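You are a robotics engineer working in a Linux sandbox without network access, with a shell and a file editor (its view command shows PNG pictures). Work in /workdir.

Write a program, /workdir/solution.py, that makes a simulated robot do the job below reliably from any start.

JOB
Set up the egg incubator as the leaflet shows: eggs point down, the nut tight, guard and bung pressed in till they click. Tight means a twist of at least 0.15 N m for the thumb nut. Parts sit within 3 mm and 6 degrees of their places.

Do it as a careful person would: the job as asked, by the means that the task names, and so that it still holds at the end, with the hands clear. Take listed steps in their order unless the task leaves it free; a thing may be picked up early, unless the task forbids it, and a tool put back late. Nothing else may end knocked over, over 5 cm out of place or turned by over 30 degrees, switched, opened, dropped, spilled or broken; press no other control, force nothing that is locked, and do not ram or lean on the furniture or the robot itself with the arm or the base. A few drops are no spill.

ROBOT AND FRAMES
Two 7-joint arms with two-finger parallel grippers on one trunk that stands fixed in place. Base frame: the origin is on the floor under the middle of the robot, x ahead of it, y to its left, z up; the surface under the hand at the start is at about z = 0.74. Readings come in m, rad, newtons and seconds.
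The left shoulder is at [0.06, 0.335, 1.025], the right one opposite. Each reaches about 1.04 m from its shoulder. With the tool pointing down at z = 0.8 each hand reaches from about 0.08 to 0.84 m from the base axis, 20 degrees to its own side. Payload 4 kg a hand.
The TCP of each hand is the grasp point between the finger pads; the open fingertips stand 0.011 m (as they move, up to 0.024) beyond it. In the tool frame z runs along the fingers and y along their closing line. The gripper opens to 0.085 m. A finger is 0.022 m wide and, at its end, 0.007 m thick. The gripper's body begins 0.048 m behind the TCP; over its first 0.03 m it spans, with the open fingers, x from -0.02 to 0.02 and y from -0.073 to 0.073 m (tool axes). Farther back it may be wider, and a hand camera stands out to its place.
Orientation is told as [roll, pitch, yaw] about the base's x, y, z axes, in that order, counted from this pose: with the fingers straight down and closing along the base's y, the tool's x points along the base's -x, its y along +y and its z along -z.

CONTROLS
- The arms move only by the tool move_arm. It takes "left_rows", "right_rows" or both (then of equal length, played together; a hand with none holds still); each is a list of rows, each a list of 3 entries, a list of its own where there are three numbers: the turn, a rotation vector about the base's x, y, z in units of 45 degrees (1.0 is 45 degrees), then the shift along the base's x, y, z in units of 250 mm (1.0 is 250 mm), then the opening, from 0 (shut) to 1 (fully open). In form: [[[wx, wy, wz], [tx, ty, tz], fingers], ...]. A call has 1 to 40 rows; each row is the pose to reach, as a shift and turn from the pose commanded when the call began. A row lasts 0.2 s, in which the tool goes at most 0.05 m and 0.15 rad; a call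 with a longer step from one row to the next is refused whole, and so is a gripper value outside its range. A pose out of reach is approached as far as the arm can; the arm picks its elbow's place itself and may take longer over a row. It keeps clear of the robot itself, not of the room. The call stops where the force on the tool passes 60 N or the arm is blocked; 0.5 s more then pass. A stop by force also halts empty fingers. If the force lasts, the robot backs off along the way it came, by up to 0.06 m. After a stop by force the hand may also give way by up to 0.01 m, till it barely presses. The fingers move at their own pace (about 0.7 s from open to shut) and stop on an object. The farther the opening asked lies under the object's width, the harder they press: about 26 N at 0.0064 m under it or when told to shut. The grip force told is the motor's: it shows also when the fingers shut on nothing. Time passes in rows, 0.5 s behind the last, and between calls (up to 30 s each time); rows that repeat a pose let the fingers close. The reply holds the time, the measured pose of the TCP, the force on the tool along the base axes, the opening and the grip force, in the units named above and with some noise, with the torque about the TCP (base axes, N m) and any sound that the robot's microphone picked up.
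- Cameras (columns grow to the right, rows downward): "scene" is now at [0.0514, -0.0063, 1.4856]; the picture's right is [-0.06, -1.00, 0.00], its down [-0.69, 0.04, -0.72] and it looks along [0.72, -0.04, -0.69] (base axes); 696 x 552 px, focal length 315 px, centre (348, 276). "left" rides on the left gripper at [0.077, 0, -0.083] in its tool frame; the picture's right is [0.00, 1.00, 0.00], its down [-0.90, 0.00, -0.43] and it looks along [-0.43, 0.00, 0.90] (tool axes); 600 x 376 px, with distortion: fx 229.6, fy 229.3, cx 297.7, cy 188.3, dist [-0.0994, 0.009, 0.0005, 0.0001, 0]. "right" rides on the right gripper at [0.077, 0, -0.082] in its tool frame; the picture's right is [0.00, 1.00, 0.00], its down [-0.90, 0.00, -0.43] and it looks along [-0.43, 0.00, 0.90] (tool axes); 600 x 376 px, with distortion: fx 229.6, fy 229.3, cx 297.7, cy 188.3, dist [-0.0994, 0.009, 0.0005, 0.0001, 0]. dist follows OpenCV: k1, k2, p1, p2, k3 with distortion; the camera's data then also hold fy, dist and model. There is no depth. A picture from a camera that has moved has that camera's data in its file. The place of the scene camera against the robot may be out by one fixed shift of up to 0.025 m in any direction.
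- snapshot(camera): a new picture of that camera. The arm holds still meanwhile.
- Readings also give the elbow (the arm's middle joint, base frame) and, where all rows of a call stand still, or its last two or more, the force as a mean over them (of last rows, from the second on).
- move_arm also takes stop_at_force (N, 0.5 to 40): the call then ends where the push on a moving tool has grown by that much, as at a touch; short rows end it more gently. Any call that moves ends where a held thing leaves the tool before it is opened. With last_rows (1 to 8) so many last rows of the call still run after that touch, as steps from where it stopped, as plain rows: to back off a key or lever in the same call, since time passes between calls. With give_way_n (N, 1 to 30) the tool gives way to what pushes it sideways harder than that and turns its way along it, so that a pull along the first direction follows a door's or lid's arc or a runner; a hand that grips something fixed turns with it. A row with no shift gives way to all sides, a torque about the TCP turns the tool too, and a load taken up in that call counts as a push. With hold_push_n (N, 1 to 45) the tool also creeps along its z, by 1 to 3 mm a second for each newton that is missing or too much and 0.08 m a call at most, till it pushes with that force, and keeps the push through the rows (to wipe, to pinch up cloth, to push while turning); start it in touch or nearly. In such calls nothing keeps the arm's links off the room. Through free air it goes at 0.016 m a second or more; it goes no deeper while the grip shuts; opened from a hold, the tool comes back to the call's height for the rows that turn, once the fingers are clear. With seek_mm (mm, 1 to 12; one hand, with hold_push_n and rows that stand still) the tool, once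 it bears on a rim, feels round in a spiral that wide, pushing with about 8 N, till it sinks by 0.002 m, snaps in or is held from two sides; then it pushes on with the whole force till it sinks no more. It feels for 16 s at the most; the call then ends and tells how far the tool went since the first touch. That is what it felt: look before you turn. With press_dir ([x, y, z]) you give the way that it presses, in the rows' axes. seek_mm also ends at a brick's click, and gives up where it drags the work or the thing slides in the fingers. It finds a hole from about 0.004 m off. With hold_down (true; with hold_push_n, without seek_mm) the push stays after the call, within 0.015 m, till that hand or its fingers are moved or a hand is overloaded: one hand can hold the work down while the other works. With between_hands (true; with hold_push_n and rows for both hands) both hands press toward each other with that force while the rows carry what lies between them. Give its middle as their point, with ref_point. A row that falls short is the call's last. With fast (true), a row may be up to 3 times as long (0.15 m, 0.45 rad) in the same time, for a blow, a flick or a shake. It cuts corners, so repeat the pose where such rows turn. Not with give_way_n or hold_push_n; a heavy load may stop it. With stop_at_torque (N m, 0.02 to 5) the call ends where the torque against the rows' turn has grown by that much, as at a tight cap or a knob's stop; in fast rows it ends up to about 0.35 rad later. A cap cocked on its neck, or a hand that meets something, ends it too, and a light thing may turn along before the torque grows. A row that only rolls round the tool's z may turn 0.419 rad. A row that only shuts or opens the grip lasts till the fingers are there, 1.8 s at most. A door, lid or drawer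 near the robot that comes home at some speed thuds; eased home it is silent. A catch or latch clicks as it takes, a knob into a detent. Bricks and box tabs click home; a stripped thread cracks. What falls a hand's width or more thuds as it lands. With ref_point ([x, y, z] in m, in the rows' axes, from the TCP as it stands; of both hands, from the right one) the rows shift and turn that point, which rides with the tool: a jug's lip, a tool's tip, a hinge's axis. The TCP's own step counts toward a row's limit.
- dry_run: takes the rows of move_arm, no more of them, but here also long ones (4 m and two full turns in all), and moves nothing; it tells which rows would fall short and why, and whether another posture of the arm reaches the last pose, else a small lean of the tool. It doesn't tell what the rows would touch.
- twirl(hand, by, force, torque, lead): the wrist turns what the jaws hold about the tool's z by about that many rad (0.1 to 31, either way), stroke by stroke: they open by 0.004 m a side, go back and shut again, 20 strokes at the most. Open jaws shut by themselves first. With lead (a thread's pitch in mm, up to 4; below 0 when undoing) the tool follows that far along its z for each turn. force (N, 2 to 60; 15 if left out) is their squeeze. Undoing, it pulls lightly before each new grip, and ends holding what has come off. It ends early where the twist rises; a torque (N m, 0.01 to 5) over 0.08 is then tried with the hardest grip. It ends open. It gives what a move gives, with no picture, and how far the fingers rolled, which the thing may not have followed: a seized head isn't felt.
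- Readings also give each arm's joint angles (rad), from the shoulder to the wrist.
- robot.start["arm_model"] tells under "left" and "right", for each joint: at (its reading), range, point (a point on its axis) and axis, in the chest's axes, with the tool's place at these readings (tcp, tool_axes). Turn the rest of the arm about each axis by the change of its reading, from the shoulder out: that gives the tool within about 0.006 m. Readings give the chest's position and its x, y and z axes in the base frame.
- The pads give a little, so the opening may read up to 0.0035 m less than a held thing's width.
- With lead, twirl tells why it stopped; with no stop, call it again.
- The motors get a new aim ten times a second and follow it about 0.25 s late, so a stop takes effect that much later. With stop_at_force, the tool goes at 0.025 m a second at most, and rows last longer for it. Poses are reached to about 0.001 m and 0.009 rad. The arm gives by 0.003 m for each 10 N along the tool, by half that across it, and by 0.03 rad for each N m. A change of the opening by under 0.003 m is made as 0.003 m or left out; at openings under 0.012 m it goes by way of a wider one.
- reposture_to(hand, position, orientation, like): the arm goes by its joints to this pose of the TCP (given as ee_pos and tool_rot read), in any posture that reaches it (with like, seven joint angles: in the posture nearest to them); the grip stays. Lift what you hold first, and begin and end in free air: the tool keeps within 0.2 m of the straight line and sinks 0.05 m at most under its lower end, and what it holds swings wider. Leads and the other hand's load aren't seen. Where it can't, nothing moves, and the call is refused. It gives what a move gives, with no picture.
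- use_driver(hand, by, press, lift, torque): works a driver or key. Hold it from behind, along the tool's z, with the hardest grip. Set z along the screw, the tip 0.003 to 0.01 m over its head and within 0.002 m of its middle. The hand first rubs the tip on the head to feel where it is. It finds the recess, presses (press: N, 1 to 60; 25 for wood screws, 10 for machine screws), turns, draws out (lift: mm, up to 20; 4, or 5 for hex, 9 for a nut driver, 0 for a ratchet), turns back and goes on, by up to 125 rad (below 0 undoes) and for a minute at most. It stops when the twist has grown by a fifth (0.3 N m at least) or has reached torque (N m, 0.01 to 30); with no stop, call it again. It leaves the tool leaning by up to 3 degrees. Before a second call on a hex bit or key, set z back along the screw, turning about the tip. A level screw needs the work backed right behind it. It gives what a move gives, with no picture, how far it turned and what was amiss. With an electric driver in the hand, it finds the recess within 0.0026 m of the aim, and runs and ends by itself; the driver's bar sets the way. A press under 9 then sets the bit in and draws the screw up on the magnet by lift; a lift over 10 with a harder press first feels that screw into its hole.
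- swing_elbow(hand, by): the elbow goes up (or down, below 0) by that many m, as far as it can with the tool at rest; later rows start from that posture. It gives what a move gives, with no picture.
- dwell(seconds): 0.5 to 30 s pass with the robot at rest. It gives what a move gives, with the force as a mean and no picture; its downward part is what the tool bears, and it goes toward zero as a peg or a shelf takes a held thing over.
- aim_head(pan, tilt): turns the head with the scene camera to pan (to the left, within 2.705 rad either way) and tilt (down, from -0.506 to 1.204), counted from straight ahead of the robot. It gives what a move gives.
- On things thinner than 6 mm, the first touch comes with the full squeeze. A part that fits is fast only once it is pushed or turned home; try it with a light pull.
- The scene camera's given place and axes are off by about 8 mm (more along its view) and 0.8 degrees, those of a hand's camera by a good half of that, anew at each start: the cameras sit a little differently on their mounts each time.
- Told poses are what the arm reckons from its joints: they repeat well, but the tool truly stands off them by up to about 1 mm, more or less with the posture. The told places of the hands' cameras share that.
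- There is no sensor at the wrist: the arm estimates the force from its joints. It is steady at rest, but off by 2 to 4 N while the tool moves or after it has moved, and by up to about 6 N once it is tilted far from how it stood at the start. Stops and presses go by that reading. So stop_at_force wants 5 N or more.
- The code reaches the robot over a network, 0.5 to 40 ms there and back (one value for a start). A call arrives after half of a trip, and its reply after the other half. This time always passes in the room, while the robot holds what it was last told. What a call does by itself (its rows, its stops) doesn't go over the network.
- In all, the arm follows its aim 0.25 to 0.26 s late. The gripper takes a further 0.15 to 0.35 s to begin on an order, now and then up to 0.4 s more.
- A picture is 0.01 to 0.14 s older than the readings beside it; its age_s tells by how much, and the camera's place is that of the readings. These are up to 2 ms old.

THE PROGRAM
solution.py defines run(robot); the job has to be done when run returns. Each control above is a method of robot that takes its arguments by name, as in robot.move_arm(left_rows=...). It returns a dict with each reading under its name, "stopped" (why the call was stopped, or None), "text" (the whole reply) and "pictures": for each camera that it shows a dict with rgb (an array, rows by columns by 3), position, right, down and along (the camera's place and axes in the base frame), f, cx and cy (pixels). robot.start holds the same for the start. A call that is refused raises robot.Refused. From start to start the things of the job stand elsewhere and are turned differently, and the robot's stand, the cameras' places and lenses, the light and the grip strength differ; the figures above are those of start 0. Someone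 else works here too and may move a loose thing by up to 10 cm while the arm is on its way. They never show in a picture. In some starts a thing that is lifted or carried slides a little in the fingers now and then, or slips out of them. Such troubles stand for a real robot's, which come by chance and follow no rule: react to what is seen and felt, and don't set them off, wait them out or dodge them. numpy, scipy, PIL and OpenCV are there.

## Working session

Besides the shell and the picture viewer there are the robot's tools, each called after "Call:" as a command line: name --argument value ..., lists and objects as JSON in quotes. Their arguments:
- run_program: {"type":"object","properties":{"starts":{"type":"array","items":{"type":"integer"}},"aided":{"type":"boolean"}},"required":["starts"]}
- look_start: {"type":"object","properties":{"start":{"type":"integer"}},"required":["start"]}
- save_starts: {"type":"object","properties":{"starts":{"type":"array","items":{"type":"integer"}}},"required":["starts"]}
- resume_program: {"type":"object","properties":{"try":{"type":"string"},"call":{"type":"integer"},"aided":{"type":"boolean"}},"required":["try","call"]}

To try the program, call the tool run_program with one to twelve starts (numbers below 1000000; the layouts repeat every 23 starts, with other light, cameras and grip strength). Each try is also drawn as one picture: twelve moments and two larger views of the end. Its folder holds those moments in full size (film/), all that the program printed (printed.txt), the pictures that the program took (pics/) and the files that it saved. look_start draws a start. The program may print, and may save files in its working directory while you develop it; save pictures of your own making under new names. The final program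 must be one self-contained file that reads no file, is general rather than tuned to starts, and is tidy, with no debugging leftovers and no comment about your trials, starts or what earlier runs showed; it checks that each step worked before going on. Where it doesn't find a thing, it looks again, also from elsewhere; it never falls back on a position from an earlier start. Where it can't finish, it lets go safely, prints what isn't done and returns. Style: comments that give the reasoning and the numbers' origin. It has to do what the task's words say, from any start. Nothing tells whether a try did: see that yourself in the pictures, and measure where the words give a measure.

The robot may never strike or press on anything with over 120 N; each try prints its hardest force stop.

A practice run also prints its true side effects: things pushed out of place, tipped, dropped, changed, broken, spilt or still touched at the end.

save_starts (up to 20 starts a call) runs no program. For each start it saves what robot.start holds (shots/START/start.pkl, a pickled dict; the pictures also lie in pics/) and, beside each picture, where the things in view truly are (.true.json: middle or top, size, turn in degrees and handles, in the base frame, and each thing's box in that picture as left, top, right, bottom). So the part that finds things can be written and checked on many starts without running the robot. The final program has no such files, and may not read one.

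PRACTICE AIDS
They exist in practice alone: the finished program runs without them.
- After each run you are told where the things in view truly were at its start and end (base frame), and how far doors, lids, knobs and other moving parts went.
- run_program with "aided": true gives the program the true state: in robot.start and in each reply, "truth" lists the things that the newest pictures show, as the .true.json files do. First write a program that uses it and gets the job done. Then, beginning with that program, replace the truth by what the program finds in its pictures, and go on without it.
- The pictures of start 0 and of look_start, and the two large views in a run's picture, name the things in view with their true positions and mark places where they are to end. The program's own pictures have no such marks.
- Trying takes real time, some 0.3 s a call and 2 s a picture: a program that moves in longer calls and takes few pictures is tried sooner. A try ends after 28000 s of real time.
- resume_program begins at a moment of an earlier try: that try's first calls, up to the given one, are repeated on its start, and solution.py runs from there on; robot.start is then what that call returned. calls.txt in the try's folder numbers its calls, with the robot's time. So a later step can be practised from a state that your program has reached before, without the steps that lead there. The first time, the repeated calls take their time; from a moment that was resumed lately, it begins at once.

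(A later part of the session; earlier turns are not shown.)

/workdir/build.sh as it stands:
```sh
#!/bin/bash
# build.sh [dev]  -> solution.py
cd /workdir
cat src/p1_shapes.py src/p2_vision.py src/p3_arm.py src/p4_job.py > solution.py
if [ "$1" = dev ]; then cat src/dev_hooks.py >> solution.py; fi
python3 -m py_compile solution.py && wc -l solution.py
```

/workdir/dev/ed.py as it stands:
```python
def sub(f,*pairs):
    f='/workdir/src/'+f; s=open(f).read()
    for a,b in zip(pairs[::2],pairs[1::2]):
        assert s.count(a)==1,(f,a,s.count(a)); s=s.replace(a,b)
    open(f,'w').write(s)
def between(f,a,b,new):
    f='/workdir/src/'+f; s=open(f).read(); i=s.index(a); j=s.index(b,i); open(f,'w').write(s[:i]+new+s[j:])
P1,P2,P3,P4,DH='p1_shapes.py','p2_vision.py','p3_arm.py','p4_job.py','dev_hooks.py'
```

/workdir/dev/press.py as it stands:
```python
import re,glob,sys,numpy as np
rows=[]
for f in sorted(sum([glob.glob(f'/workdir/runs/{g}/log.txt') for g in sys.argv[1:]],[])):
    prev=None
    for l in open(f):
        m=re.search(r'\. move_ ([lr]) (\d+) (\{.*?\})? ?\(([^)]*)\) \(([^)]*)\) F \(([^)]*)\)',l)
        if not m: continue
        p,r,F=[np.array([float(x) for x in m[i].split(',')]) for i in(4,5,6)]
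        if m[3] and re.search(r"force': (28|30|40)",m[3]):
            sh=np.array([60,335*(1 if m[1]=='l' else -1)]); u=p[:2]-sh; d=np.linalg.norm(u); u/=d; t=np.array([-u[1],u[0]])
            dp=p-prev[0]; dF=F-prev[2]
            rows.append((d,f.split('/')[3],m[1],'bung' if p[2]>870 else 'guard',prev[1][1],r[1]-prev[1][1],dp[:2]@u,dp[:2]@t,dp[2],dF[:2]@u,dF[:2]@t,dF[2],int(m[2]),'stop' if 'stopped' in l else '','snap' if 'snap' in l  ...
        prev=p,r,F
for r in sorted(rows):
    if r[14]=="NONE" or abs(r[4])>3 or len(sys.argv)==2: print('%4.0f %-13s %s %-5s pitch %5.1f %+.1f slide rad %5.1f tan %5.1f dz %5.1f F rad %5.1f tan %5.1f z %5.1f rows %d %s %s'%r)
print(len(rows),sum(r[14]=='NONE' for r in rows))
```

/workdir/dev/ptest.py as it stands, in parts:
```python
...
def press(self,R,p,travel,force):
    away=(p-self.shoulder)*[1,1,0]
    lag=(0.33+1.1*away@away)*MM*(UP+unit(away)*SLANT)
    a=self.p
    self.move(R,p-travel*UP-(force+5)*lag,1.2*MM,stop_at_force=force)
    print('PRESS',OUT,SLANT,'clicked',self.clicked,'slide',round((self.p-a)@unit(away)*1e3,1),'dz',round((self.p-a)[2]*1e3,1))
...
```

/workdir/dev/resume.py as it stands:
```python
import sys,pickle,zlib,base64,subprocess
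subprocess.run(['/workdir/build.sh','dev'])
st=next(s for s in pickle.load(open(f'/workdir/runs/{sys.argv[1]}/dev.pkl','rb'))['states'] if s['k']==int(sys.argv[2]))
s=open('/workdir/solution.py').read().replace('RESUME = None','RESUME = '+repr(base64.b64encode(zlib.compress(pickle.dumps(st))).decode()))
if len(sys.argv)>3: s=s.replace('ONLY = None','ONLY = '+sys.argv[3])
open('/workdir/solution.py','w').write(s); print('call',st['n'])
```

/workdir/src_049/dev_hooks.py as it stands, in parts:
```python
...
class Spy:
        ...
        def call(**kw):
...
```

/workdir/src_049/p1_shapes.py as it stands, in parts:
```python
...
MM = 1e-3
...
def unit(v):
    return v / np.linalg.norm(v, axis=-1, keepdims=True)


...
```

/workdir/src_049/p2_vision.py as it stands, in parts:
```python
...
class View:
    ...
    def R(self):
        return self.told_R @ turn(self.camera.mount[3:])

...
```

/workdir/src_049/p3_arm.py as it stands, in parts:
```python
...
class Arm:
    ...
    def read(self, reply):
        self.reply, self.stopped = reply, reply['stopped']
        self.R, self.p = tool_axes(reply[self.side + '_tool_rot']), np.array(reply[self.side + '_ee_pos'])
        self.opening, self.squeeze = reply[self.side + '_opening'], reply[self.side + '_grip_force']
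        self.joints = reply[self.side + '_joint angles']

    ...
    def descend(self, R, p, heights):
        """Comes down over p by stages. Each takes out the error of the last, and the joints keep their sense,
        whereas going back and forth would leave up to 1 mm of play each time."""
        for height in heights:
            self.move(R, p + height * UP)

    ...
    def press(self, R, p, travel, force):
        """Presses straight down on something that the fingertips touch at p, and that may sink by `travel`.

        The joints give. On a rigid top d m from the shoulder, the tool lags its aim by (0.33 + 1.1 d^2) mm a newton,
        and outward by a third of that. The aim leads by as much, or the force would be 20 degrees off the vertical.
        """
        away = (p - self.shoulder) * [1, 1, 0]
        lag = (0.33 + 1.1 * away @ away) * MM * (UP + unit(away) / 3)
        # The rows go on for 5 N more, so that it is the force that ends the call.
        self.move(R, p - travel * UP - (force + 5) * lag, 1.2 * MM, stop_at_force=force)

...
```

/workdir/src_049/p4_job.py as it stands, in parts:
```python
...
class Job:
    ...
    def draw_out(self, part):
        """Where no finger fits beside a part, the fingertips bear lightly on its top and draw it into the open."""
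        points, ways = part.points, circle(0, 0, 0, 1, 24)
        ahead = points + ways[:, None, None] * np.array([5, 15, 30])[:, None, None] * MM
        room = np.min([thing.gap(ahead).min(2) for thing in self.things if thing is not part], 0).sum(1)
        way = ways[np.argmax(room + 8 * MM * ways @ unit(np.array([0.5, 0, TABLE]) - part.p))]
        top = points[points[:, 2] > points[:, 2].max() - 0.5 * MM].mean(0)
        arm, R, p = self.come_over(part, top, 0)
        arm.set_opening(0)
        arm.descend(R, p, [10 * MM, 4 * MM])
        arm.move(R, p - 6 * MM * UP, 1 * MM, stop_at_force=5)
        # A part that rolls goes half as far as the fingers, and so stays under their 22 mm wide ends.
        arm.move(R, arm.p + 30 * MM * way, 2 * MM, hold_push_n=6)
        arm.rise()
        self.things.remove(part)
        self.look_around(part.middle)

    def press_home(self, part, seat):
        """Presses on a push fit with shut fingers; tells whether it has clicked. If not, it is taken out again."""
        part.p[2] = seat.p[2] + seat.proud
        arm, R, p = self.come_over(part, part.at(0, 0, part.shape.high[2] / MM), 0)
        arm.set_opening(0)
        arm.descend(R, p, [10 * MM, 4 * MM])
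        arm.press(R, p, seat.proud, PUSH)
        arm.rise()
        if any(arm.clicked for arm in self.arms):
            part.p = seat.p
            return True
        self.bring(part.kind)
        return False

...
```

```bash
cd /workdir && cat > /tmp/e.py <<'EOF'
exec(open('/workdir/dev/ed.py').read())
sub(P3,'''        # The rows go on for 5 N more, so that it is the force that ends the call.
''','''        # Leaning fingers bear with an edge, which doesn't keep a thing level. At full reach, with a lean of 24 degrees,
        # the lead draws that edge 3 mm inward before the force has built up; so it starts as far out.
        p = p + 7 * MM * np.hypot(*R[:2, 2]) * unit(away)
        self.descend(R, p, [10 * MM, 4 * MM])
        # The rows go on for 5 N more, so that it is the force that ends the call.
''')
sub(P4,'''        arm.descend(R, p, [10 * MM, 4 * MM])
        arm.press(''','''        arm.press(''')
EOF
python3 /tmp/e.py && awk 'length>120' src/p[1-4]*.py; python3 dev/resume.py 033_start124 12 13
```

```text
2068 solution.py
call 342
```

Call:
resume_program --try "033_start124" --call 342

```text
start 124: the program ran to its end; ended at 819 s after 30 calls; force stops 0; side effects: none; picture: runs/056_start124/film.png
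truly, at the start (base frame, m): incubator base middle [0.675, -0.109, 0.772], turned -169.0 degrees; water pot middle [0.456, 0.01, 0.758], turned 73.0 degrees; egg plate middle [0.508, -0.365, 0.757], turned 14.0 degrees; hatching egg middle [0.668, -0.309, 0.768], turned -168.0 degrees; hatching egg middle [0.792, -0.375, 0.78], turned -90.0 degrees; hatching egg middle [0.767, -0.509, 0.768], turned 100.0 degrees; hatching egg middle [0.81, -0.228, 0.759], turned 3.0 degrees; hatching egg middle [0.665, -0.593, 0.768], turned -74.0 degrees; hatching egg middle [0.761, -0.587, 0.768], turned 109.0 degrees; incubator cover middle [0.705, 0.257, 0.784], turned 173.0 degrees; thermometer middle [0.609, -0.519, 0.755], turned -117.0 degrees; pot guard middle [0.377, -0.02, 0.752], turned 112.0 degrees; thumb nut middle [0.593, 0.031, 0.751], turned -131.0 degrees; filler bung middle [0.533, 0.086, 0.75], turned 93.0 degrees
truly, at the end (base frame, m): incubator base middle [0.675, -0.109, 0.772], turned -169.0 degrees; water pot middle [0.773, -0.091, 0.78], turned -21.0 degrees; egg plate middle [0.646, -0.115, 0.799], turned -169.0 degrees; hatching egg middle [0.701, -0.072, 0.798], turned -155.0 degrees; hatching egg middle [0.713, -0.135, 0.798], turned -124.0 degrees; hatching egg middle [0.592, -0.158, 0.798], turned -142.0 degrees; hatching egg middle [0.652, -0.146, 0.798], turned 41.0 degrees; hatching egg middle [0.64, -0.084, 0.798], turned 131.0 degrees; hatching egg middle [0.579, -0.095, 0.798], turned 135.0 degrees; incubator cover middle [0.674, -0.109, 0.826], turned -169.0 degrees; thermometer middle [0.609, -0.519, 0.755], turned -117.0 degrees; pot guard middle [0.773, -0.091, 0.804], turned 4.0 degrees; thumb nut middle [0.615, -0.121, 0.799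], turned -1.0 degrees; filler bung middle [0.772, -0.09, 0.854], turned -17.0 degrees; thermometer block middle [0.69, -0.525, 0.755], turned -90.0 degrees
```

```bash
cd /workdir && rm -rf src_049 && cp -r src src_056 && ./build.sh dev
```

```text
2068 solution.py
```

Call:
run_program --starts '[649,680,615,601,666,560]'

```text
start 649: the program ran to its end; ended at 774 s after 351 calls; force stops 0; side effects: none; picture: runs/057_start649/film.png
truly, at the start (base frame, m): incubator base middle [0.585, 0.05, 0.772], turned -90.0 degrees; water pot middle [0.397, 0.227, 0.758], turned 77.0 degrees; egg plate middle [0.419, -0.299, 0.757], turned -82.0 degrees; hatching egg middle [0.789, -0.335, 0.768], turned -101.0 degrees; hatching egg middle [0.745, -0.232, 0.78], turned -91.0 degrees; hatching egg middle [0.632, -0.273, 0.768], turned -76.0 degrees; hatching egg middle [0.731, -0.059, 0.768], turned 45.0 degrees; hatching egg middle [0.436, -0.108, 0.768], turned -145.0 degrees; hatching egg middle [0.63, -0.135, 0.768], turned 159.0 degrees; incubator cover middle [0.564, 0.45, 0.784], turned 34.0 degrees; thermometer middle [0.828, -0.264, 0.755], turned -77.0 degrees; pot guard middle [0.61, 0.259, 0.752], turned -176.0 degrees; thumb nut middle [0.459, 0.128, 0.751], turned -121.0 degrees; filler bung middle [0.773, 0.169, 0.75], turned -161.0 degrees; egg stand middle [0.713, -0.231, 0.755], turned -91.0 degrees; thermometer block middle [0.64, -0.375, 0.755], turned -90.0 degrees
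truly, at the end (base frame, m): incubator base middle [0.585, 0.05, 0.772], turned -90.0 degrees; water pot middle [0.586, 0.15, 0.78], turned 16.0 degrees; egg plate middle [0.584, 0.02, 0.799], turned -90.0 degrees; hatching egg middle [0.552, -0.042, 0.798], turned -41.0 degrees; hatching egg middle [0.616, 0.082, 0.798], turned 30.0 degrees; hatching egg middle [0.616, -0.042, 0.798], turned -135.0 degrees; hatching egg middle [0.616, 0.02, 0.798], turned 45.0 degrees; hatching egg middle [0.552, 0.02, 0.798], turned -130.0 degrees; hatching egg middle [0.553, 0.082, 0.798], turned -66.0 degrees; incubator cover middle [0.584, 0.05, 0.826], turned -90.0 degrees; thermometer middle [0.584, -0.045, 0.839], turned -137.0 degrees; pot guard middle [0.586, 0.15, 0.804], turned 168.0 degrees; thumb nut middle [0.585, -0.011, 0.799], turned 160.0 degrees; filler bung middle [0.585, 0.15, 0.854], turned 109.0 degrees; thermometer block middle [0.64, -0.375, 0.755], turned -90.0 degrees
done sim 769 cpu 78 real 951

start 680: the program ran to its end; ended at 897 s after 390 calls; force stops 0; side effects: none; picture: runs/057_start680/film.png
truly, at the start (base frame, m): incubator base middle [0.508, -0.16, 0.772], turned 98.0 degrees; water pot middle [0.502, 0.038, 0.758], turned -26.0 degrees; egg plate middle [0.527, -0.432, 0.757], turned -83.0 degrees; hatching egg middle [0.734, -0.574, 0.768], turned -14.0 degrees; hatching egg middle [0.569, -0.58, 0.768], turned 109.0 degrees; hatching egg middle [0.803, -0.535, 0.768], turned 151.0 degrees; hatching egg middle [0.68, -0.289, 0.768], turned -95.0 degrees; hatching egg middle [0.81, -0.46, 0.768], turned 7.0 degrees; hatching egg middle [0.688, -0.228, 0.768], turned 179.0 degrees; incubator cover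 middle [0.579, 0.271, 0.784], turned 4.0 degrees; thermometer middle [0.769, -0.184, 0.755], turned 101.0 degrees; pot guard middle [0.711, 0.094, 0.752], turned 53.0 degrees; thumb nut middle [0.657, -0.013, 0.751], turned -167.0 degrees; filler bung middle [0.586, 0.057, 0.75], turned -135.0 degrees; egg stand middle [0.71, -0.425, 0.755], turned -90.0 degrees; thermometer block middle [0.64, -0.575, 0.755], turned -90.0 degrees
truly, at the end (base frame, m): incubator base middle [0.508, -0.16, 0.772], turned 98.0 degrees; water pot middle [0.522, -0.259, 0.78], turned -3.0 degrees; egg plate middle [0.503, -0.131, 0.799], turned 99.0 degrees; hatching egg middle [0.525, -0.065, 0.798], turned 83.0 degrees; hatching egg middle [0.471, -0.136, 0.798], turned 146.0 degrees; hatching egg middle [0.48, -0.197, 0.798], turned -126.0 degrees; hatching egg middle [0.543, -0.187, 0.798], turned -86.0 degrees; hatching egg middle [0.462, -0.074, 0.798], turned -29.0 degrees; hatching egg middle [0.534, -0.126, 0.798], turned -81.0 degrees; incubator cover middle [0.507, -0.161, 0.826], turned 98.0 degrees; thermometer middle [0.493, -0.067, 0.839], turned -51.0 degrees; pot guard middle [0.522, -0.259, 0.804], turned 103.0 degrees; thumb nut middle [0.499, -0.1, 0.799], turned -74.0 degrees; filler bung middle [0.521, -0.26, 0.854], turned 174.0 degrees; thermometer block middle [0.64, -0.575, 0.755], turned -90.0 degrees; queen cage middle [0.52, 0.875, 0.772], turned -90.0 degrees
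Setback: the egg slipped out of the fingers.
done sim 893 cpu 93 real 1078

start 615: the program ran to its end; ended at 1055 s after 482 calls; force stops 0; side effects: none; picture: runs/057_start615/film.png
truly, at the start (base frame, m): incubator base middle [0.639, 0.009, 0.772], turned 113.0 degrees; water pot middle [0.507, 0.26, 0.758], turned -18.0 degrees; egg plate middle [0.447, -0.277, 0.757], turned -71.0 degrees; hatching egg middle [0.742, -0.398, 0.768], turned -14.0 degrees; hatching egg middle [0.799, -0.314, 0.768], turned -78.0 degrees; hatching egg middle [0.628, -0.507, 0.768], turned -119.0 degrees; hatching egg middle [0.441, -0.061, 0.768], turned 148.0 degrees; hatching egg middle [0.543, -0.441, 0.768], turned -30.0 degrees; hatching egg middle [0.735, -0.465, 0.768], turned 86.0 degrees; incubator cover middle [0.57, 0.443, 0.784], turned -21.0 degrees; thermometer middle [0.6, -0.365, 0.769], turned -98.0 degrees; pot guard middle [0.336, 0.02, 0.752], turned -148.0 degrees; thumb nut middle [0.637, 0.209, 0.751], turned 68.0 degrees; filler bung middle [0.807, 0.235, 0.75], turned 98.0 degrees; thermometer block middle [0.599, -0.365, 0.755], turned -98.0 degrees; egg stand middle [0.71, -0.275, 0.755], turned -90.0 degrees
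truly, at the end (base frame, m): incubator base middle [0.639, 0.009, 0.772], turned 113.0 degrees; water pot middle [0.678, -0.082, 0.78], turned -122.0 degrees; egg plate middle [0.627, 0.037, 0.799], turned 114.0 degrees; hatching egg middle [0.631, 0.106, 0.798], turned -36.0 degrees; hatching egg middle [0.681, -0.007, 0.798], turned -113.0 degrees; hatching egg middle [0.623, -0.033, 0.798], turned 119.0 degrees; hatching egg middle [0.656, 0.05, 0.798], turned -51.0 degrees; hatching egg middle [0.598, 0.024, 0.798], turned 129.0 degrees; hatching egg middle [0.573, 0.081, 0.798], turned -22.0 degrees; incubator cover middle [0.639, 0.01, 0.826], turned 113.0 degrees; thermometer middle [0.602, 0.098, 0.839], turned -94.0 degrees; pot guard middle [0.678, -0.082, 0.804], turned 11.0 degrees; thumb nut middle [0.615, 0.065, 0.799], turned 16.0 degrees; filler bung middle [0.678, -0.082, 0.854], turned 76.0 degrees; thermometer block middle [0.6, -0.365, 0.755], turned -98.0 degrees
Setback: the pot slipped out of the fingers.
Setback: the pot was not found.
Setback: the pot is not between the fingers.
done sim 1050 cpu 99 real 1241

start 601: the program ran to its end; ended at 831 s after 372 calls; force stops 0; side effects: none; picture: runs/057_start601/film.png
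truly, at the start (base frame, m): incubator base middle [0.541, -0.104, 0.772], turned 3.0 degrees; water pot middle [0.698, 0.128, 0.758], turned 96.0 degrees; egg plate middle [0.525, -0.375, 0.757], turned -81.0 degrees; hatching egg middle [0.773, -0.325, 0.78], turned -93.0 degrees; hatching egg middle [0.829, -0.228, 0.768], turned -157.0 degrees; hatching egg middle [0.814, -0.464, 0.768], turned 164.0 degrees; hatching egg middle [0.788, -0.538, 0.768], turned 74.0 degrees; hatching egg middle [0.591, -0.537, 0.768], turned 175.0 degrees; hatching egg middle [0.757, -0.235, 0.768], turned 48.0 degrees; incubator cover middle [0.722, 0.295, 0.784], turned -155.0 degrees; thermometer middle [0.633, -0.607, 0.755], turned 22.0 degrees; pot guard middle [0.471, 0.05, 0.752], turned 36.0 degrees; thumb nut middle [0.556, 0.07, 0.751], turned 116.0 degrees; filler bung middle [0.699, 0.037, 0.75], turned -134.0 degrees; egg stand middle [0.737, -0.385, 0.755], turned -93.0 degrees; thermometer block middle [0.69, -0.525, 0.755], turned -90.0 degrees
truly, at the end (base frame, m): incubator base middle [0.541, -0.104, 0.772], turned 3.0 degrees; water pot middle [0.441, -0.108, 0.78], turned -172.0 degrees; egg plate middle [0.571, -0.102, 0.799], turned 2.0 degrees; hatching egg middle [0.51, -0.137, 0.798], turned -91.0 degrees; hatching egg middle [0.632, -0.068, 0.798], turned -124.0 degrees; hatching egg middle [0.508, -0.073, 0.798], turned 136.0 degrees; hatching egg middle [0.634, -0.132, 0.798], turned 47.0 degrees; hatching egg middle [0.572, -0.134, 0.798], turned -168.0 degrees; hatching egg middle [0.57, -0.07, 0.798], turned -177.0 degrees; incubator cover middle [0.54, -0.104, 0.826], turned 3.0 degrees; thermometer middle [0.636, -0.099, 0.839], turned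 -161.0 degrees; pot guard middle [0.441, -0.108, 0.804], turned 84.0 degrees; thumb nut middle [0.602, -0.101, 0.799], turned 100.0 degrees; filler bung middle [0.44, -0.109, 0.854], turned 168.0 degrees; thermometer block middle [0.69, -0.525, 0.755], turned -90.0 degrees
Setback: the thermometer is not where it was.
done sim 827 cpu 80 real 1003

start 666: the program ran to its end; ended at 806 s after 364 calls; force stops 0; side effects: none; picture: runs/057_start666/film.png
truly, at the start (base frame, m): incubator base middle [0.579, -0.129, 0.772], turned -91.0 degrees; water pot middle [0.5, 0.138, 0.758], turned -10.0 degrees; egg plate middle [0.445, -0.475, 0.757], turned 157.0 degrees; hatching egg middle [0.777, -0.136, 0.768], turned -124.0 degrees; hatching egg middle [0.708, -0.58, 0.768], turned 105.0 degrees; hatching egg middle [0.766, -0.29, 0.768], turned -137.0 degrees; hatching egg middle [0.436, -0.278, 0.768], turned -15.0 degrees; hatching egg middle [0.77, -0.583, 0.768], turned 0.0 degrees; hatching egg middle [0.772, -0.216, 0.768], turned -110.0 degrees; incubator cover middle [0.726, 0.235, 0.784], turned -14.0 degrees; thermometer middle [0.604, -0.659, 0.755], turned 48.0 degrees; pot guard middle [0.625, 0.083, 0.752], turned 164.0 degrees; thumb nut middle [0.421, -0.145, 0.751], turned 131.0 degrees; filler bung middle [0.733, -0.074, 0.75], turned 78.0 degrees; egg stand middle [0.71, -0.425, 0.755], turned -90.0 degrees
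truly, at the end (base frame, m): incubator base middle [0.579, -0.129, 0.772], turned -91.0 degrees; water pot middle [0.58, -0.03, 0.78], turned 18.0 degrees; egg plate middle [0.579, -0.159, 0.799], turned -91.0 degrees; hatching egg middle [0.546, -0.22, 0.798], turned -82.0 degrees; hatching egg middle [0.611, -0.159, 0.798], turned 119.0 degrees; hatching egg middle [0.548, -0.096, 0.798], turned -91.0 degrees; hatching egg middle [0.547, -0.158, 0.798], turned -16.0 degrees; hatching egg middle [0.612, -0.097, 0.798], turned 104.0 degrees; hatching egg middle [0.61, -0.221, 0.798], turned 174.0 degrees; incubator cover middle [0.579, -0.128, 0.826], turned -90.0 degrees; thermometer middle [0.579, -0.223, 0.839], turned -135.0 degrees; pot guard middle [0.58, -0.03, 0.804], turned 178.0 degrees; thumb nut middle [0.579, -0.19, 0.799], turned 96.0 degrees; filler bung middle [0.58, -0.028, 0.854], turned -163.0 degrees; thermometer block middle [0.64, -0.575, 0.755], turned -90.0 degrees; queen cage middle [0.52, 0.875, 0.772], turned -90.0 degrees
done sim 803 cpu 77 real 979

start 560: the program ran to its end; ended at 880 s after 378 calls; force stops 0; side effects: none; picture: runs/057_start560/film.png
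truly, at the start (base frame, m): incubator base middle [0.478, -0.119, 0.772], turned -178.0 degrees; water pot middle [0.705, -0.029, 0.758], turned 35.0 degrees; egg plate middle [0.397, -0.396, 0.757], turned 132.0 degrees; hatching egg middle [0.711, -0.638, 0.76], turned 152.0 degrees; hatching egg middle [0.718, -0.133, 0.768], turned -50.0 degrees; hatching egg middle [0.645, -0.645, 0.768], turned 152.0 degrees; hatching egg middle [0.765, -0.568, 0.759], turned -147.0 degrees; hatching egg middle [0.676, -0.261, 0.768], turned 64.0 degrees; hatching egg middle [0.826, -0.48, 0.768], turned -70.0 degrees; incubator cover middle [0.655, 0.259, 0.784], turned -35.0 degrees; thermometer middle [0.601, -0.283, 0.755], turned 35.0 degrees; pot guard middle [0.742, 0.043, 0.752], turned 90.0 degrees; thumb nut middle [0.575, 0.029, 0.751], turned -116.0 degrees; filler bung middle [0.783, -0.267, 0.75], turned 39.0 degrees; egg stand middle [0.71, -0.425, 0.755], turned -90.0 degrees; thermometer block middle [0.64, -0.575, 0.755], turned -90.0 degrees
truly, at the end (base frame, m): incubator base middle [0.478, -0.119, 0.772], turned -178.0 degrees; water pot middle [0.577, -0.115, 0.78], turned -24.0 degrees; egg plate middle [0.448, -0.121, 0.799], turned -177.0 degrees; hatching egg middle [0.446, -0.089, 0.798], turned 170.0 degrees; hatching egg middle [0.388, -0.156, 0.798], turned -62.0 degrees; hatching egg middle [0.508, -0.086, 0.798], turned -102.0 degrees; hatching egg middle [0.45, -0.153, 0.798], turned 68.0 degrees; hatching egg middle [0.385, -0.092, 0.798], turned 126.0 degrees; hatching egg middle [0.511, -0.15, 0.798], turned 51.0 degrees; incubator cover middle [0.477, -0.119, 0.826], turned -178.0 degrees; thermometer middle [0.382, -0.123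, 0.839], turned -146.0 degrees; pot guard middle [0.577, -0.115, 0.804], turned 48.0 degrees; thumb nut middle [0.417, -0.122, 0.799], turned -71.0 degrees; filler bung middle [0.577, -0.116, 0.854], turned 148.0 degrees; thermometer block middle [0.64, -0.575, 0.755], turned -90.0 degrees; cage block middle [0.52, 0.875, 0.755], turned -90.0 degrees
done sim 876 cpu 87 real 1067
```

```bash
cd /workdir && grep -v "   \. \|look " runs/057_start615/log.txt | awk '$1>=28 && $1<=175' | cut -c1-200 | grep -v "thing \(egg\|block\|stand\|leaflet\|thermo\|plate\)" | head -120
```

```text
  34   55.7 calib left base:0.90(638.7,9.0,740.0) t0.0 (5.0,4.3,5.6,-0.2,5.1,-7.4)
  39   91.2 CLOSER thermometer:0.57(599.4,-366.0,744.0) t0.0 -> thermometer:0.64(600.4,-364.0,744.0) t0.0
  39   91.2    thing base:0.90(638.7,9.0,740.0) t0.0
  39   91.2    thing cover:0.72(568.7,442.2,740.0) t0.0
  39   91.2    thing pot:0.72(505.4,259.2,740.0) t0.0
  39   91.2    thing guard:0.81(335.6,19.1,740.0) t0.0
  39   91.2    thing nut:0.67(635.4,209.0,740.0) t0.0
  39   91.2    thing bung:0.73(807.6,235.3,740.0) t0.0
  39   91.2 STEP 1 the pot cpu 34 real 137
  39   91.2 PLAN pot (505.4,259.2,740.0) left cost 2.2 w 46 room 12 Seat (678.6,-82.7,762.0) t0 0.6s
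  42  102.0 refit [42] pot:0.91(507.2,260.1,740.0) t0.0 moved (1.9,0.9,0.0)
  46  106.6 refit [46] pot:0.87(506.8,259.7,739.9) t0.7 moved (-0.3,-0.2,-0.1)
  46  106.6 refit [42, 46] pot:0.90(507.1,260.2,740.1) t0.0 moved (-0.1,0.1,0.1)
  49  114.6 PRINT Setback: the pot slipped out of the fingers.
  55  125.2 refit [55] nut:0.86(636.0,208.2,740.0) t0.0 moved (0.5,-0.7,0.0)
  55  125.2 refit [53, 55] base:0.88(638.7,8.7,740.0) t0.0 moved (-0.0,-0.3,0.0)
  57  129.9 refit [53, 55, 57] base:0.88(638.7,8.9,740.0) t0.0 moved (0.1,0.2,0.0)
  61  137.9 CLOSER pot:0.31(620.1,50.7,785.0) t90.0 -> None
  84  169.0    thing base:0.88(638.7,8.9,740.0) t0.0
  84  169.0    thing cover:0.55(568.7,442.2,740.0) t0.0
  84  169.0    thing guard:0.80(335.6,19.1,740.0) t0.0
  84  169.0    thing nut:0.85(636.0,208.2,740.0) t0.0
  84  169.0    thing bung:0.47(807.6,235.3,740.0) t0.0
  84  169.0 PRINT Setback: the pot was not found.
  91  184.7 refit [91] nut:0.87(636.1,208.3,740.0) t0.0 moved (0.2,0.1,0.0)
  91  184.7 refit [89, 91] base:0.87(638.7,8.6,740.0) t0.0 moved (-0.0,-0.3,0.0)
  93  189.4 refit [93] egg:0.86(441.5,-61.9,740.0) t0.0 moved (0.6,0.3,0.0)
  93  189.4 refit [89, 91, 93] base:0.87(638.9,8.7,740.0) t0.0 moved (0.2,0.2,0.0)
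  98  204.0 CLOSER pot:0.31(620.0,50.6,785.0) t90.0 -> pot:0.89(623.4,20.7,802.7) t130.6
  98  204.0    thing base:0.87(638.9,8.7,740.0) t0.0
  98  204.0    thing cover:0.57(568.7,442.2,740.0) t0.0
  98  204.0    thing guard:0.78(335.6,19.1,740.0) t0.0
  98  204.0    thing nut:0.85(636.1,208.3,740.0) t0.0
  98  204.0    thing bung:0.49(807.6,235.3,740.0) t0.0
  98  204.0    thing pot:0.89(623.4,20.7,802.7) t130.6
  98  204.0 PLAN pot (623.4,20.7,802.7) left cost 13.7 w 46 room 12 Thing (347.3,167.3,763.0) t90 1.9s
 100  209.6 refit [100] pot:0.77(622.8,20.6,802.7) t130.6 moved (-0.5,-0.1,0.0)
 104  214.2 refit [104] pot:0.50(623.3,21.0,803.3) t131.2 moved (0.4,0.3,0.5)
 104  214.2 refit [100, 104] pot:0.61(623.3,20.7,803.3) t130.6 moved (0.3,0.1,0.6)
 108  222.9 load pot:0.00(346.3,167.9,832.7) t90.0 px 0.51 slip (-0.1,0.2,-0.3) (-0.0,-0.5,-0.0) illus (0.0,-0.0,-0.1) (0.0,0.3,0.0) 
 112  232.2 PLAN pot (347.3,167.3,763.0) left cost 6.2 w 46 room 12 Seat (678.7,-83.0,762.0) t0 0.4s
 115  241.4 refit [115] pot:0.47(346.0,167.9,763.0) t90.0 moved (-1.5,0.8,0.0)
 119  246.0 refit [119] LOST pot:0.47(346.0,167.9,763.0) t90.0 rate 0.25 moved 
 119  246.0 PRINT Setback: the pot is not between the fingers.
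 125  259.6 refit [125, 123] guard:0.90(336.1,19.4,740.0) t0.0 moved (0.6,0.3,0.0)
 125  259.6 refit [123, 125] base:0.88(639.4,11.0,740.0) t0.0 moved (0.5,2.2,0.0)
 129  268.0 CLOSER pot:0.73(373.3,195.5,763.0) t90.0 -> pot:0.77(373.4,195.7,763.0) t90.0
 129  268.0    thing base:0.88(639.4,11.0,740.0) t0.0
 129  268.0    thing cover:0.67(568.7,442.2,740.0) t0.0
 129  268.0    thing guard:0.90(336.1,19.4,740.0) t0.0
 129  268.0    thing nut:0.64(636.1,208.3,740.0) t0.0
 129  268.0    thing bung:0.00(807.6,235.3,740.0) t0.0
 129  268.0    thing pot:0.77(373.4,195.7,763.0) t90.0
 129  268.0 PLAN pot (373.4,195.7,763.0) left cost 9.2 w 46 room 12 Seat (679.3,-80.7,762.0) t0 0.4s
 131  276.5 refit [131] pot:0.86(374.4,196.3,763.0) t90.0 moved (1.0,0.7,0.0)
 135  281.1 refit [135] pot:0.83(373.4,195.5,763.9) t90.3 moved (-1.1,-0.8,0.8)
 135  281.1 refit [131, 135] pot:0.82(373.9,195.6,763.6) t90.0 moved (-0.6,-0.5,0.6)
 140  292.1 load pot:0.00(679.6,-80.8,832.6) t0.1 px 0.80 slip (0.0,-0.7,0.1) (-0.0,0.5,-0.0) illus (0.2,0.1,-0.2) (0.0,0.0,-0.0) 
 140  292.1 refit [140] base:0.07(639.4,11.0,740.0) t0.0 moved (0.0,0.0,0.0)
 142  294.9 load pot:0.00(678.4,-81.1,783.6) t0.3 px 0.78 slip (0.1,-0.6,0.2) (-0.0,0.4,-0.0) illus (0.2,0.1,-0.2) (0.0,0.0,-0.0) 
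 142  294.9 refit [140, 142] base:0.09(639.4,11.0,740.0) t0.0 moved (0.0,0.0,0.0)
 146  299.8 lower pot True before (0.4,0.2,10.3) (0.5,-0.3,-0.1) after (-0.5,-0.8,-0.0) F (-1.3,-5.8,2.8) 
 150  303.0 refit [148, 150] base:0.15(639.4,11.0,740.0) t0.0 moved (0.0,0.0,0.0)
 150  303.0 inspect pot:0.81(678.5,-82.4,762.5) t0.5 off seat (-0.9,-1.6,0.5) dyaw -0.0
 150  303.0 STEP 2 the guard cpu 55 real 323
 150  303.0 PLAN guard (336.1,19.4,740.0) right cost 2.0 w 16 room 12 Seat (678.5,-82.4,792.5) t0 0.1s
 153  314.3 refit [153] guard:0.86(335.7,19.3,740.0) t0.0 moved (-0.4,-0.1,0.0)
 157  319.0 refit [157] guard:0.81(335.9,19.2,740.7) t0.2 moved (0.2,-0.2,0.7)
 157  319.0 refit [153, 157] guard:0.86(336.0,19.1,740.8) t0.0 moved (0.3,-0.2,0.8)
 161  328.4 load guard:0.00(678.7,-81.8,861.9) t0.4 px 1.63 slip (-0.1,0.3,-1.4) (-0.0,-0.9,0.0) illus (-0.0,0.0,-0.0) (0.0,-0.1,-0.0) APPLIED guard:0.00(678.8,-81.7,860.5) t1.2
 161  328.4 refit [161] pot:0.82(678.4,-81.3,762.4) t0.0 moved (-0.1,1.1,-0.1)
 163  331.4 load guard:0.00(678.3,-81.3,812.8) t0.4 px 0.51 slip (-0.1,0.2,0.7) (0.0,-2.0,0.0) illus (-0.0,0.0,-0.0) (0.0,-0.1,-0.0) 
 163  331.4 refit [161, 163] pot:0.80(678.4,-81.2,762.4) t0.0 moved (0.0,0.1,-0.0)
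 167  336.1 lower guard True before (0.3,-0.6,8.8) (0.3,0.2,0.2) after (-0.5,0.1,-0.1) F (-1.1,-1.9,3.1) 
 171  339.1 inspect guard:0.74(677.8,-81.0,794.5) t1.0 off seat (-0.7,0.3,2.1) dyaw 0.0
 173  345.1 refit [173] guard:0.87(679.0,-82.6,794.4) t1.0 moved (1.2,-1.6,0.0)
```

```bash
cd /workdir && cat dev/margins.py | head -30; python3 dev/press.py '057*' | cut -c1-150
```

```text
import re,glob,sys,collections,numpy as np
S=collections.defaultdict(list)
for f in sorted(sum([glob.glob(f'/workdir/runs/{g}/log.txt') for g in sys.argv[1:]],[])):
    name=f.split('/')[3].replace('_start','/'); step=''
    for l in open(f):
        n=l.split()[0]; tag=f'{name}:{n}'
        if m:=re.search(r'STEP (\d+)',l):
            step=m[1]
            if step=='1': S['survey calls (neg)'].append((-int(n),tag))
        if m:=re.search(r'refit \[[^]]*\] (\w+):([\d.]+)',l):
            if float(m[2])>0.05: S['refit '+m[1]].append((float(m[2]),tag))
        if m:=re.search(r'LOST (\w+):.*rate ([\d.]+)',l): S['LOST (neg rate)'].append((-float(m[2]),tag+m[1]))
        if m:=re.search(r'inspect (\w+):([\d.]+).* t([\d.]+).*off seat \(([^)]*)\)',l):
            S['inspect '+m[1]].append((float(m[2]),tag)); o=eval(m[4]); S['off (neg)'].append((-round(np.hypot(*o[:2]),1),tag+m[1])); S['tilt (neg)'].append((-float(m[3]),tag+m[1]))
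        if m:=re.search(r'lower (\w+) False',l): S['lower False'].append((0,tag+m[1]))
        if m:=re.search(r'PLAN (\w+) .*cost ([\d.]+) w (\d+) room (\d+)',l): S['cost (neg)'].append((-float(m[2]),tag+m[1]+m[4]))
        if re.search(r'\. (swing|repos)|REFUSED|DRAWN',l): S['elbow'].append((0,tag+l.split()[3]))
        if m:=re.search(r'calib \w+ base:([\d.]+)',l): S['calib'].append((float(m[1]),tag))
for k in sorted(S):
    v=sorted(S[k]); print(k,len(v),'|',' '.join(f'{a:g}@{b}' for a,b in v[:(12 if k in('lower False','elbow') else 4)]))
 441 057_start601  r bung  pitch  -0.1 +0.8 slide rad  -2.3 tan   0.1 dz -11.3 F rad   0.0 tan  -0.1 z   5.1 rows 28 stop snap
 443 057_start601  r guard pitch   0.0 +0.6 slide rad  -1.2 tan  -0.3 dz  -5.9 F rad  -0.6 tan   1.4 z   0.9 rows 23 stop snap
 464 057_start680  r bung  pitch   0.1 +0.1 slide rad  -2.9 tan   0.8 dz -11.2 F rad   0.3 tan   2.7 z   1.6 rows 28 stop snap
 468 057_start680  r guard pitch   0.3 +0.1 slide rad  -1.0 tan  -0.7 dz  -6.3 F rad  -0.9 tan   0.3 z   4.3 rows 24 stop snap
 555 057_start649  l bung  pitch   0.1 +0.6 slide rad  -2.6 tan   0.5 dz -10.9 F rad  -2.5 tan   0.8 z   2.0 rows 31 stop snap
 556 057_start649  l guard pitch  -0.1 +0.3 slide rad  -1.5 tan   0.6 dz  -6.9 F rad  -1.1 tan   1.3 z   3.3 rows 28 stop snap
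 560 057_start560  r bung  pitch   0.0 +1.2 slide rad  -2.0 tan  -0.1 dz -11.1 F rad  -1.1 tan  -1.6 z   1.2 rows 31 stop snap
 601 057_start666  r bung  pitch   0.3 +1.0 slide rad  -0.9 tan   0.1 dz -10.2 F rad  -0.9 tan   1.4 z  -0.9 rows 33 stop snap
 634 057_start666  l guard pitch   0.0 +0.5 slide rad  -2.1 tan  -0.8 dz  -5.5 F rad   0.6 tan   0.4 z   2.1 rows 30 stop snap
 673 057_start615  r guard pitch   7.9 +0.7 slide rad  -1.7 tan  -0.5 dz  -6.5 F rad   1.0 tan   1.2 z   2.2 rows 32 stop snap
 674 057_start615  r bung  pitch   8.1 +1.6 slide rad  -1.4 tan   0.1 dz -10.8 F rad  -1.6 tan   0.9 z   3.1 rows 36 stop snap
 691 057_start560  l guard pitch   8.5 -0.1 slide rad  -2.6 tan  -1.2 dz  -6.2 F rad   1.4 tan   0.2 z   2.7 rows 32 stop snap
12 0
```

```bash
cd /workdir && ./build.sh && awk 'length>120' solution.py | wc -l && grep -n -i "debug\|pickle\|open(\|trial\|start [0-9]\|dev_" solution.py; python3 -m pyflakes solution.py 2>/dev/null; cp solution.py solution_058.py
```

```text
1925 solution.py
0
```

Call:
run_program --starts '[3001,3002,3003,3004,3005,3006]'

```text
start 3001: the program ran to its end; ended at 833 s after 381 calls; force stops 0; side effects: none; picture: runs/058_start3001/film.png
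truly, at the start (base frame, m): incubator base middle [0.51, -0.037, 0.772], turned 5.0 degrees; water pot middle [0.714, 0.081, 0.758], turned 5.0 degrees; egg plate middle [0.437, -0.272, 0.757], turned 54.0 degrees; hatching egg middle [0.71, -0.415, 0.768], turned -159.0 degrees; hatching egg middle [0.791, -0.295, 0.768], turned 57.0 degrees; hatching egg middle [0.808, -0.374, 0.768], turned -172.0 degrees; hatching egg middle [0.629, -0.201, 0.768], turned 33.0 degrees; hatching egg middle [0.704, -0.04, 0.768], turned -92.0 degrees; hatching egg middle [0.615, -0.322, 0.768], turned -104.0 degrees; incubator cover middle [0.473, 0.409, 0.784], turned -113.0 degrees; thermometer middle [0.765, -0.104, 0.755], turned -50.0 degrees; pot guard middle [0.669, 0.164, 0.752], turned -104.0 degrees; thumb nut middle [0.518, 0.109, 0.751], turned -51.0 degrees; filler bung middle [0.775, 0.164, 0.75], turned -176.0 degrees; egg stand middle [0.71, -0.275, 0.755], turned -90.0 degrees
truly, at the end (base frame, m): incubator base middle [0.51, -0.037, 0.772], turned 5.0 degrees; water pot middle [0.411, -0.046, 0.78], turned -140.0 degrees; egg plate middle [0.541, -0.035, 0.799], turned 5.0 degrees; hatching egg middle [0.482, -0.072, 0.798], turned 160.0 degrees; hatching egg middle [0.6, 0.002, 0.798], turned 107.0 degrees; hatching egg middle [0.476, -0.008, 0.798], turned 178.0 degrees; hatching egg middle [0.605, -0.061, 0.798], turned 9.0 degrees; hatching egg middle [0.538, -0.003, 0.798], turned -176.0 degrees; hatching egg middle [0.544, -0.067, 0.798], turned -25.0 degrees; incubator cover middle [0.51, -0.037, 0.826], turned 5.0 degrees; thermometer middle [0.605, -0.03, 0.839], turned -176.0 degrees; pot guard middle [0.411, -0.046, 0.804], turned -130.0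 degrees; thumb nut middle [0.571, -0.032, 0.799], turned 136.0 degrees; filler bung middle [0.411, -0.045, 0.854], turned 84.0 degrees; thermometer block middle [0.64, -0.425, 0.755], turned -90.0 degrees
The incubator is set up.

start 3002: the program ran to its end; ended at 829 s after 370 calls; force stops 0; side effects: none; picture: runs/058_start3002/film.png
truly, at the start (base frame, m): incubator base middle [0.586, -0.143, 0.772], turned -90.0 degrees; water pot middle [0.449, -0.095, 0.758], turned -106.0 degrees; egg plate middle [0.454, -0.483, 0.757], turned 13.0 degrees; hatching egg middle [0.765, -0.069, 0.768], turned -136.0 degrees; hatching egg middle [0.711, -0.559, 0.768], turned 42.0 degrees; hatching egg middle [0.814, -0.474, 0.768], turned 1.0 degrees; hatching egg middle [0.462, -0.322, 0.768], turned -180.0 degrees; hatching egg middle [0.623, -0.428, 0.768], turned -118.0 degrees; hatching egg middle [0.816, -0.541, 0.768], turned -44.0 degrees; incubator cover middle [0.689, 0.218, 0.784], turned -172.0 degrees; thermometer middle [0.602, -0.555, 0.755], turned -33.0 degrees; pot guard middle [0.744, -0.191, 0.752], turned -37.0 degrees; thumb nut middle [0.746, -0.263, 0.751], turned 72.0 degrees; filler bung middle [0.48, 0.042, 0.75], turned 149.0 degrees; egg stand middle [0.71, -0.425, 0.755], turned -90.0 degrees; thermometer block middle [0.64, -0.575, 0.755], turned -90.0 degrees
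truly, at the end (base frame, m): incubator base middle [0.586, -0.143, 0.772], turned -90.0 degrees; water pot middle [0.586, -0.043, 0.78], turned 180.0 degrees; egg plate middle [0.586, -0.174, 0.799], turned -90.0 degrees; hatching egg middle [0.554, -0.112, 0.798], turned -60.0 degrees; hatching egg middle [0.618, -0.236, 0.798], turned -75.0 degrees; hatching egg middle [0.554, -0.236, 0.798], turned 45.0 degrees; hatching egg middle [0.618, -0.174, 0.798], turned -60.0 degrees; hatching egg middle [0.554, -0.174, 0.798], turned -133.0 degrees; hatching egg middle [0.618, -0.112, 0.798], turned 65.0 degrees; incubator cover middle [0.586, -0.144, 0.826], turned -89.0 degrees; thermometer middle [0.587, -0.239, 0.839], turned -132.0 degrees; pot guard middle [0.586, -0.043, 0.804], turned 84.0 degrees; thumb nut middle [0.586, -0.204, 0.799], turned 132.0 degrees; filler bung middle [0.584, -0.044, 0.854], turned 150.0 degrees; thermometer block middle [0.64, -0.575, 0.755], turned -90.0 degrees; cage block middle [0.52, 0.875, 0.755], turned -90.0 degrees
Setback: the nut is not between the fingers.
The incubator is set up.

start 3003: the program ran to its end; ended at 892 s after 382 calls; force stops 0; side effects: none; picture: runs/058_start3003/film.png
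truly, at the start (base frame, m): incubator base middle [0.508, -0.16, 0.772], turned 98.0 degrees; water pot middle [0.502, 0.038, 0.758], turned -26.0 degrees; egg plate middle [0.527, -0.432, 0.757], turned -83.0 degrees; hatching egg middle [0.734, -0.574, 0.768], turned -14.0 degrees; hatching egg middle [0.569, -0.58, 0.768], turned 109.0 degrees; hatching egg middle [0.803, -0.535, 0.768], turned 151.0 degrees; hatching egg middle [0.68, -0.289, 0.768], turned -95.0 degrees; hatching egg middle [0.81, -0.46, 0.768], turned 7.0 degrees; hatching egg middle [0.688, -0.228, 0.768], turned 179.0 degrees; incubator cover middle [0.579, 0.27, 0.784], turned 4.0 degrees; thermometer middle [0.769, -0.184, 0.755], turned 101.0 degrees; pot guard middle [0.711, 0.094, 0.752], turned 53.0 degrees; thumb nut middle [0.657, -0.013, 0.751], turned -167.0 degrees; filler bung middle [0.586, 0.057, 0.75], turned -135.0 degrees; thermometer block middle [0.64, -0.575, 0.755], turned -90.0 degrees; egg stand middle [0.71, -0.425, 0.755], turned -90.0 degrees
truly, at the end (base frame, m): incubator base middle [0.508, -0.16, 0.772], turned 98.0 degrees; water pot middle [0.522, -0.259, 0.78], turned -3.0 degrees; egg plate middle [0.504, -0.131, 0.799], turned 98.0 degrees; hatching egg middle [0.481, -0.197, 0.798], turned 113.0 degrees; hatching egg middle [0.536, -0.127, 0.798], turned 117.0 degrees; hatching egg middle [0.544, -0.188, 0.798], turned -67.0 degrees; hatching egg middle [0.472, -0.136, 0.798], turned 18.0 degrees; hatching egg middle [0.463, -0.074, 0.798], turned -30.0 degrees; hatching egg middle [0.527, -0.065, 0.798], turned -138.0 degrees; incubator cover middle [0.507, -0.16, 0.826], turned 99.0 degrees; thermometer middle [0.493, -0.066, 0.839], turned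 -7.0 degrees; pot guard middle [0.522, -0.259, 0.804], turned -44.0 degrees; thumb nut middle [0.499, -0.1, 0.799], turned -163.0 degrees; filler bung middle [0.522, -0.259, 0.854], turned 175.0 degrees; thermometer block middle [0.64, -0.575, 0.755], turned -90.0 degrees; queen cage middle [0.52, 0.875, 0.772], turned -90.0 degrees
Setback: the egg is not where it was.
Setback: the thermometer is not where it was.
The incubator is set up.

start 3004: the program ran to its end; ended at 804 s after 359 calls; force stops 0; side effects: none; picture: runs/058_start3004/film.png
truly, at the start (base frame, m): incubator base middle [0.581, -0.009, 0.772], turned -94.0 degrees; water pot middle [0.7, 0.196, 0.758], turned 162.0 degrees; egg plate middle [0.47, -0.348, 0.757], turned 130.0 degrees; hatching egg middle [0.825, -0.376, 0.768], turned -90.0 degrees; hatching egg middle [0.782, -0.017, 0.768], turned 26.0 degrees; hatching egg middle [0.726, -0.122, 0.768], turned 86.0 degrees; hatching egg middle [0.701, -0.437, 0.768], turned 176.0 degrees; hatching egg middle [0.437, -0.107, 0.768], turned 30.0 degrees; hatching egg middle [0.682, -0.351, 0.78], turned -84.0 degrees; incubator cover middle [0.563, 0.369, 0.784], turned 26.0 degrees; thermometer middle [0.327, -0.104, 0.755], turned -93.0 degrees; pot guard middle [0.434, 0.186, 0.752], turned 49.0 degrees; thumb nut middle [0.702, -0.028, 0.751], turned 110.0 degrees; filler bung middle [0.61, 0.186, 0.75], turned -41.0 degrees; thermometer block middle [0.64, -0.425, 0.755], turned -90.0 degrees; egg stand middle [0.707, -0.286, 0.755], turned -84.0 degrees
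truly, at the end (base frame, m): incubator base middle [0.581, -0.009, 0.772], turned -94.0 degrees; water pot middle [0.587, 0.09, 0.78], turned -4.0 degrees; egg plate middle [0.58, -0.039, 0.799], turned -93.0 degrees; hatching egg middle [0.544, -0.099, 0.798], turned -44.0 degrees; hatching egg middle [0.615, 0.021, 0.798], turned -66.0 degrees; hatching egg middle [0.551, 0.024, 0.798], turned 173.0 degrees; hatching egg middle [0.612, -0.041, 0.798], turned -142.0 degrees; hatching egg middle [0.548, -0.038, 0.798], turned 27.0 degrees; hatching egg middle [0.608, -0.103, 0.798], turned 137.0 degrees; incubator cover middle [0.581, -0.01, 0.826], turned -94.0 degrees; thermometer middle [0.574, -0.105, 0.839], turned 176.0 degrees; pot guard middle [0.587, 0.09, 0.804], turned 165.0 degrees; thumb nut middle [0.577, -0.07, 0.799], turned 76.0 degrees; filler bung middle [0.587, 0.09, 0.854], turned 149.0 degrees; thermometer block middle [0.64, -0.425, 0.755], turned -90.0 degrees
The incubator is set up.

start 3005: the program ran to its end; ended at 812 s after 353 calls; force stops 0; side effects: none; picture: runs/058_start3005/film.png
truly, at the start (base frame, m): incubator base middle [0.673, -0.061, 0.772], turned 99.0 degrees; water pot middle [0.662, 0.139, 0.758], turned 165.0 degrees; egg plate middle [0.417, -0.339, 0.757], turned 173.0 degrees; hatching egg middle [0.507, -0.134, 0.768], turned 164.0 degrees; hatching egg middle [0.832, -0.32, 0.768], turned 65.0 degrees; hatching egg middle [0.748, -0.394, 0.78], turned -86.0 degrees; hatching egg middle [0.428, -0.166, 0.768], turned 12.0 degrees; hatching egg middle [0.536, -0.464, 0.768], turned -169.0 degrees; hatching egg middle [0.734, -0.498, 0.768], turned -151.0 degrees; incubator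 cover middle [0.673, 0.366, 0.784], turned -132.0 degrees; thermometer middle [0.925, -0.371, 0.755], turned 34.0 degrees; pot guard middle [0.509, -0.021, 0.752], turned -36.0 degrees; thumb nut middle [0.422, 0.157, 0.751], turned -56.0 degrees; filler bung middle [0.504, 0.133, 0.75], turned 12.0 degrees; egg stand middle [0.712, -0.334, 0.755], turned -86.0 degrees; thermometer block middle [0.64, -0.475, 0.755], turned -90.0 degrees
truly, at the end (base frame, m): incubator base middle [0.673, -0.061, 0.772], turned 99.0 degrees; water pot middle [0.689, -0.16, 0.78], turned -141.0 degrees; egg plate middle [0.669, -0.032, 0.799], turned 99.0 degrees; hatching egg middle [0.637, -0.037, 0.798], turned -141.0 degrees; hatching egg middle [0.69, 0.035, 0.798], turned 118.0 degrees; hatching egg middle [0.71, -0.088, 0.798], turned -107.0 degrees; hatching egg middle [0.627, 0.024, 0.798], turned 110.0 degrees; hatching egg middle [0.647, -0.098, 0.798], turned 51.0 degrees; hatching egg middle [0.7, -0.027, 0.798], turned 174.0 degrees; incubator cover middle [0.673, -0.06, 0.826], turned 99.0 degrees; thermometer middle [0.658, 0.034, 0.839], turned -51.0 degrees; pot guard middle [0.689, -0.16, 0.804], turned 64.0 degrees; thumb nut middle [0.664, -0.001, 0.799], turned 40.0 degrees; filler bung middle [0.689, -0.159, 0.854], turned -159.0 degrees; thermometer block middle [0.64, -0.475, 0.755], turned -90.0 degrees; cage block middle [0.52, 0.975, 0.755], turned -90.0 degrees
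The incubator is set up.

start 3006: the program ran to its end; ended at 774 s after 346 calls; force stops 0; side effects: none; picture: runs/058_start3006/film.png
truly, at the start (base frame, m): incubator base middle [0.505, -0.091, 0.772], turned 1.0 degrees; water pot middle [0.382, 0.054, 0.758], turned -10.0 degrees; egg plate middle [0.484, -0.293, 0.757], turned -16.0 degrees; hatching egg middle [0.755, -0.439, 0.768], turned 12.0 degrees; hatching egg middle [0.825, -0.356, 0.768], turned 107.0 degrees; hatching egg middle [0.758, -0.194, 0.768], turned -26.0 degrees; hatching egg middle [0.54, -0.453, 0.768], turned 44.0 degrees; hatching egg middle [0.678, -0.263, 0.78], turned -1.0 degrees; hatching egg middle [0.679, -0.558, 0.768], turned 40.0 degrees; incubator cover middle [0.548, 0.362, 0.784], turned 165.0 degrees; thermometer middle [0.55, -0.572, 0.755], turned -60.0 degrees; pot guard middle [0.731, 0.178, 0.752], turned -150.0 degrees; thumb nut middle [0.508, 0.125, 0.751], turned -28.0 degrees; filler bung middle [0.704, -0.051, 0.75], turned 112.0 degrees; egg stand middle [0.71, -0.325, 0.755], turned -90.0 degrees; thermometer block middle [0.64, -0.475, 0.755], turned -90.0 degrees
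truly, at the end (base frame, m): incubator base middle [0.505, -0.091, 0.772], turned 1.0 degrees; water pot middle [0.406, -0.093, 0.78], turned 51.0 degrees; egg plate middle [0.535, -0.091, 0.799], turned 1.0 degrees; hatching egg middle [0.474, -0.124, 0.798], turned 118.0 degrees; hatching egg middle [0.598, -0.122, 0.798], turned -119.0 degrees; hatching egg middle [0.597, -0.058, 0.798], turned -55.0 degrees; hatching egg middle [0.535, -0.059, 0.798], turned 91.0 degrees; hatching egg middle [0.473, -0.06, 0.798], turned 90.0 degrees; hatching egg middle [0.536, -0.123, 0.798], turned -123.0 degrees; incubator cover middle [0.506, -0.091, 0.826], turned 1.0 degrees; thermometer middle [0.601, -0.09, 0.839], turned -164.0 degrees; pot guard middle [0.406, -0.093, 0.804], turned 91.0 degrees; thumb nut middle [0.566, -0.09, 0.799], turned -63.0 degrees; filler bung middle [0.406, -0.092, 0.854], turned 112.0 degrees; thermometer block middle [0.64, -0.475, 0.755], turned -90.0 degrees; cage block middle [0.52, 0.975, 0.755], turned -90.0 degrees
Setback: the cover is not where it was.
The incubator is set up.
```

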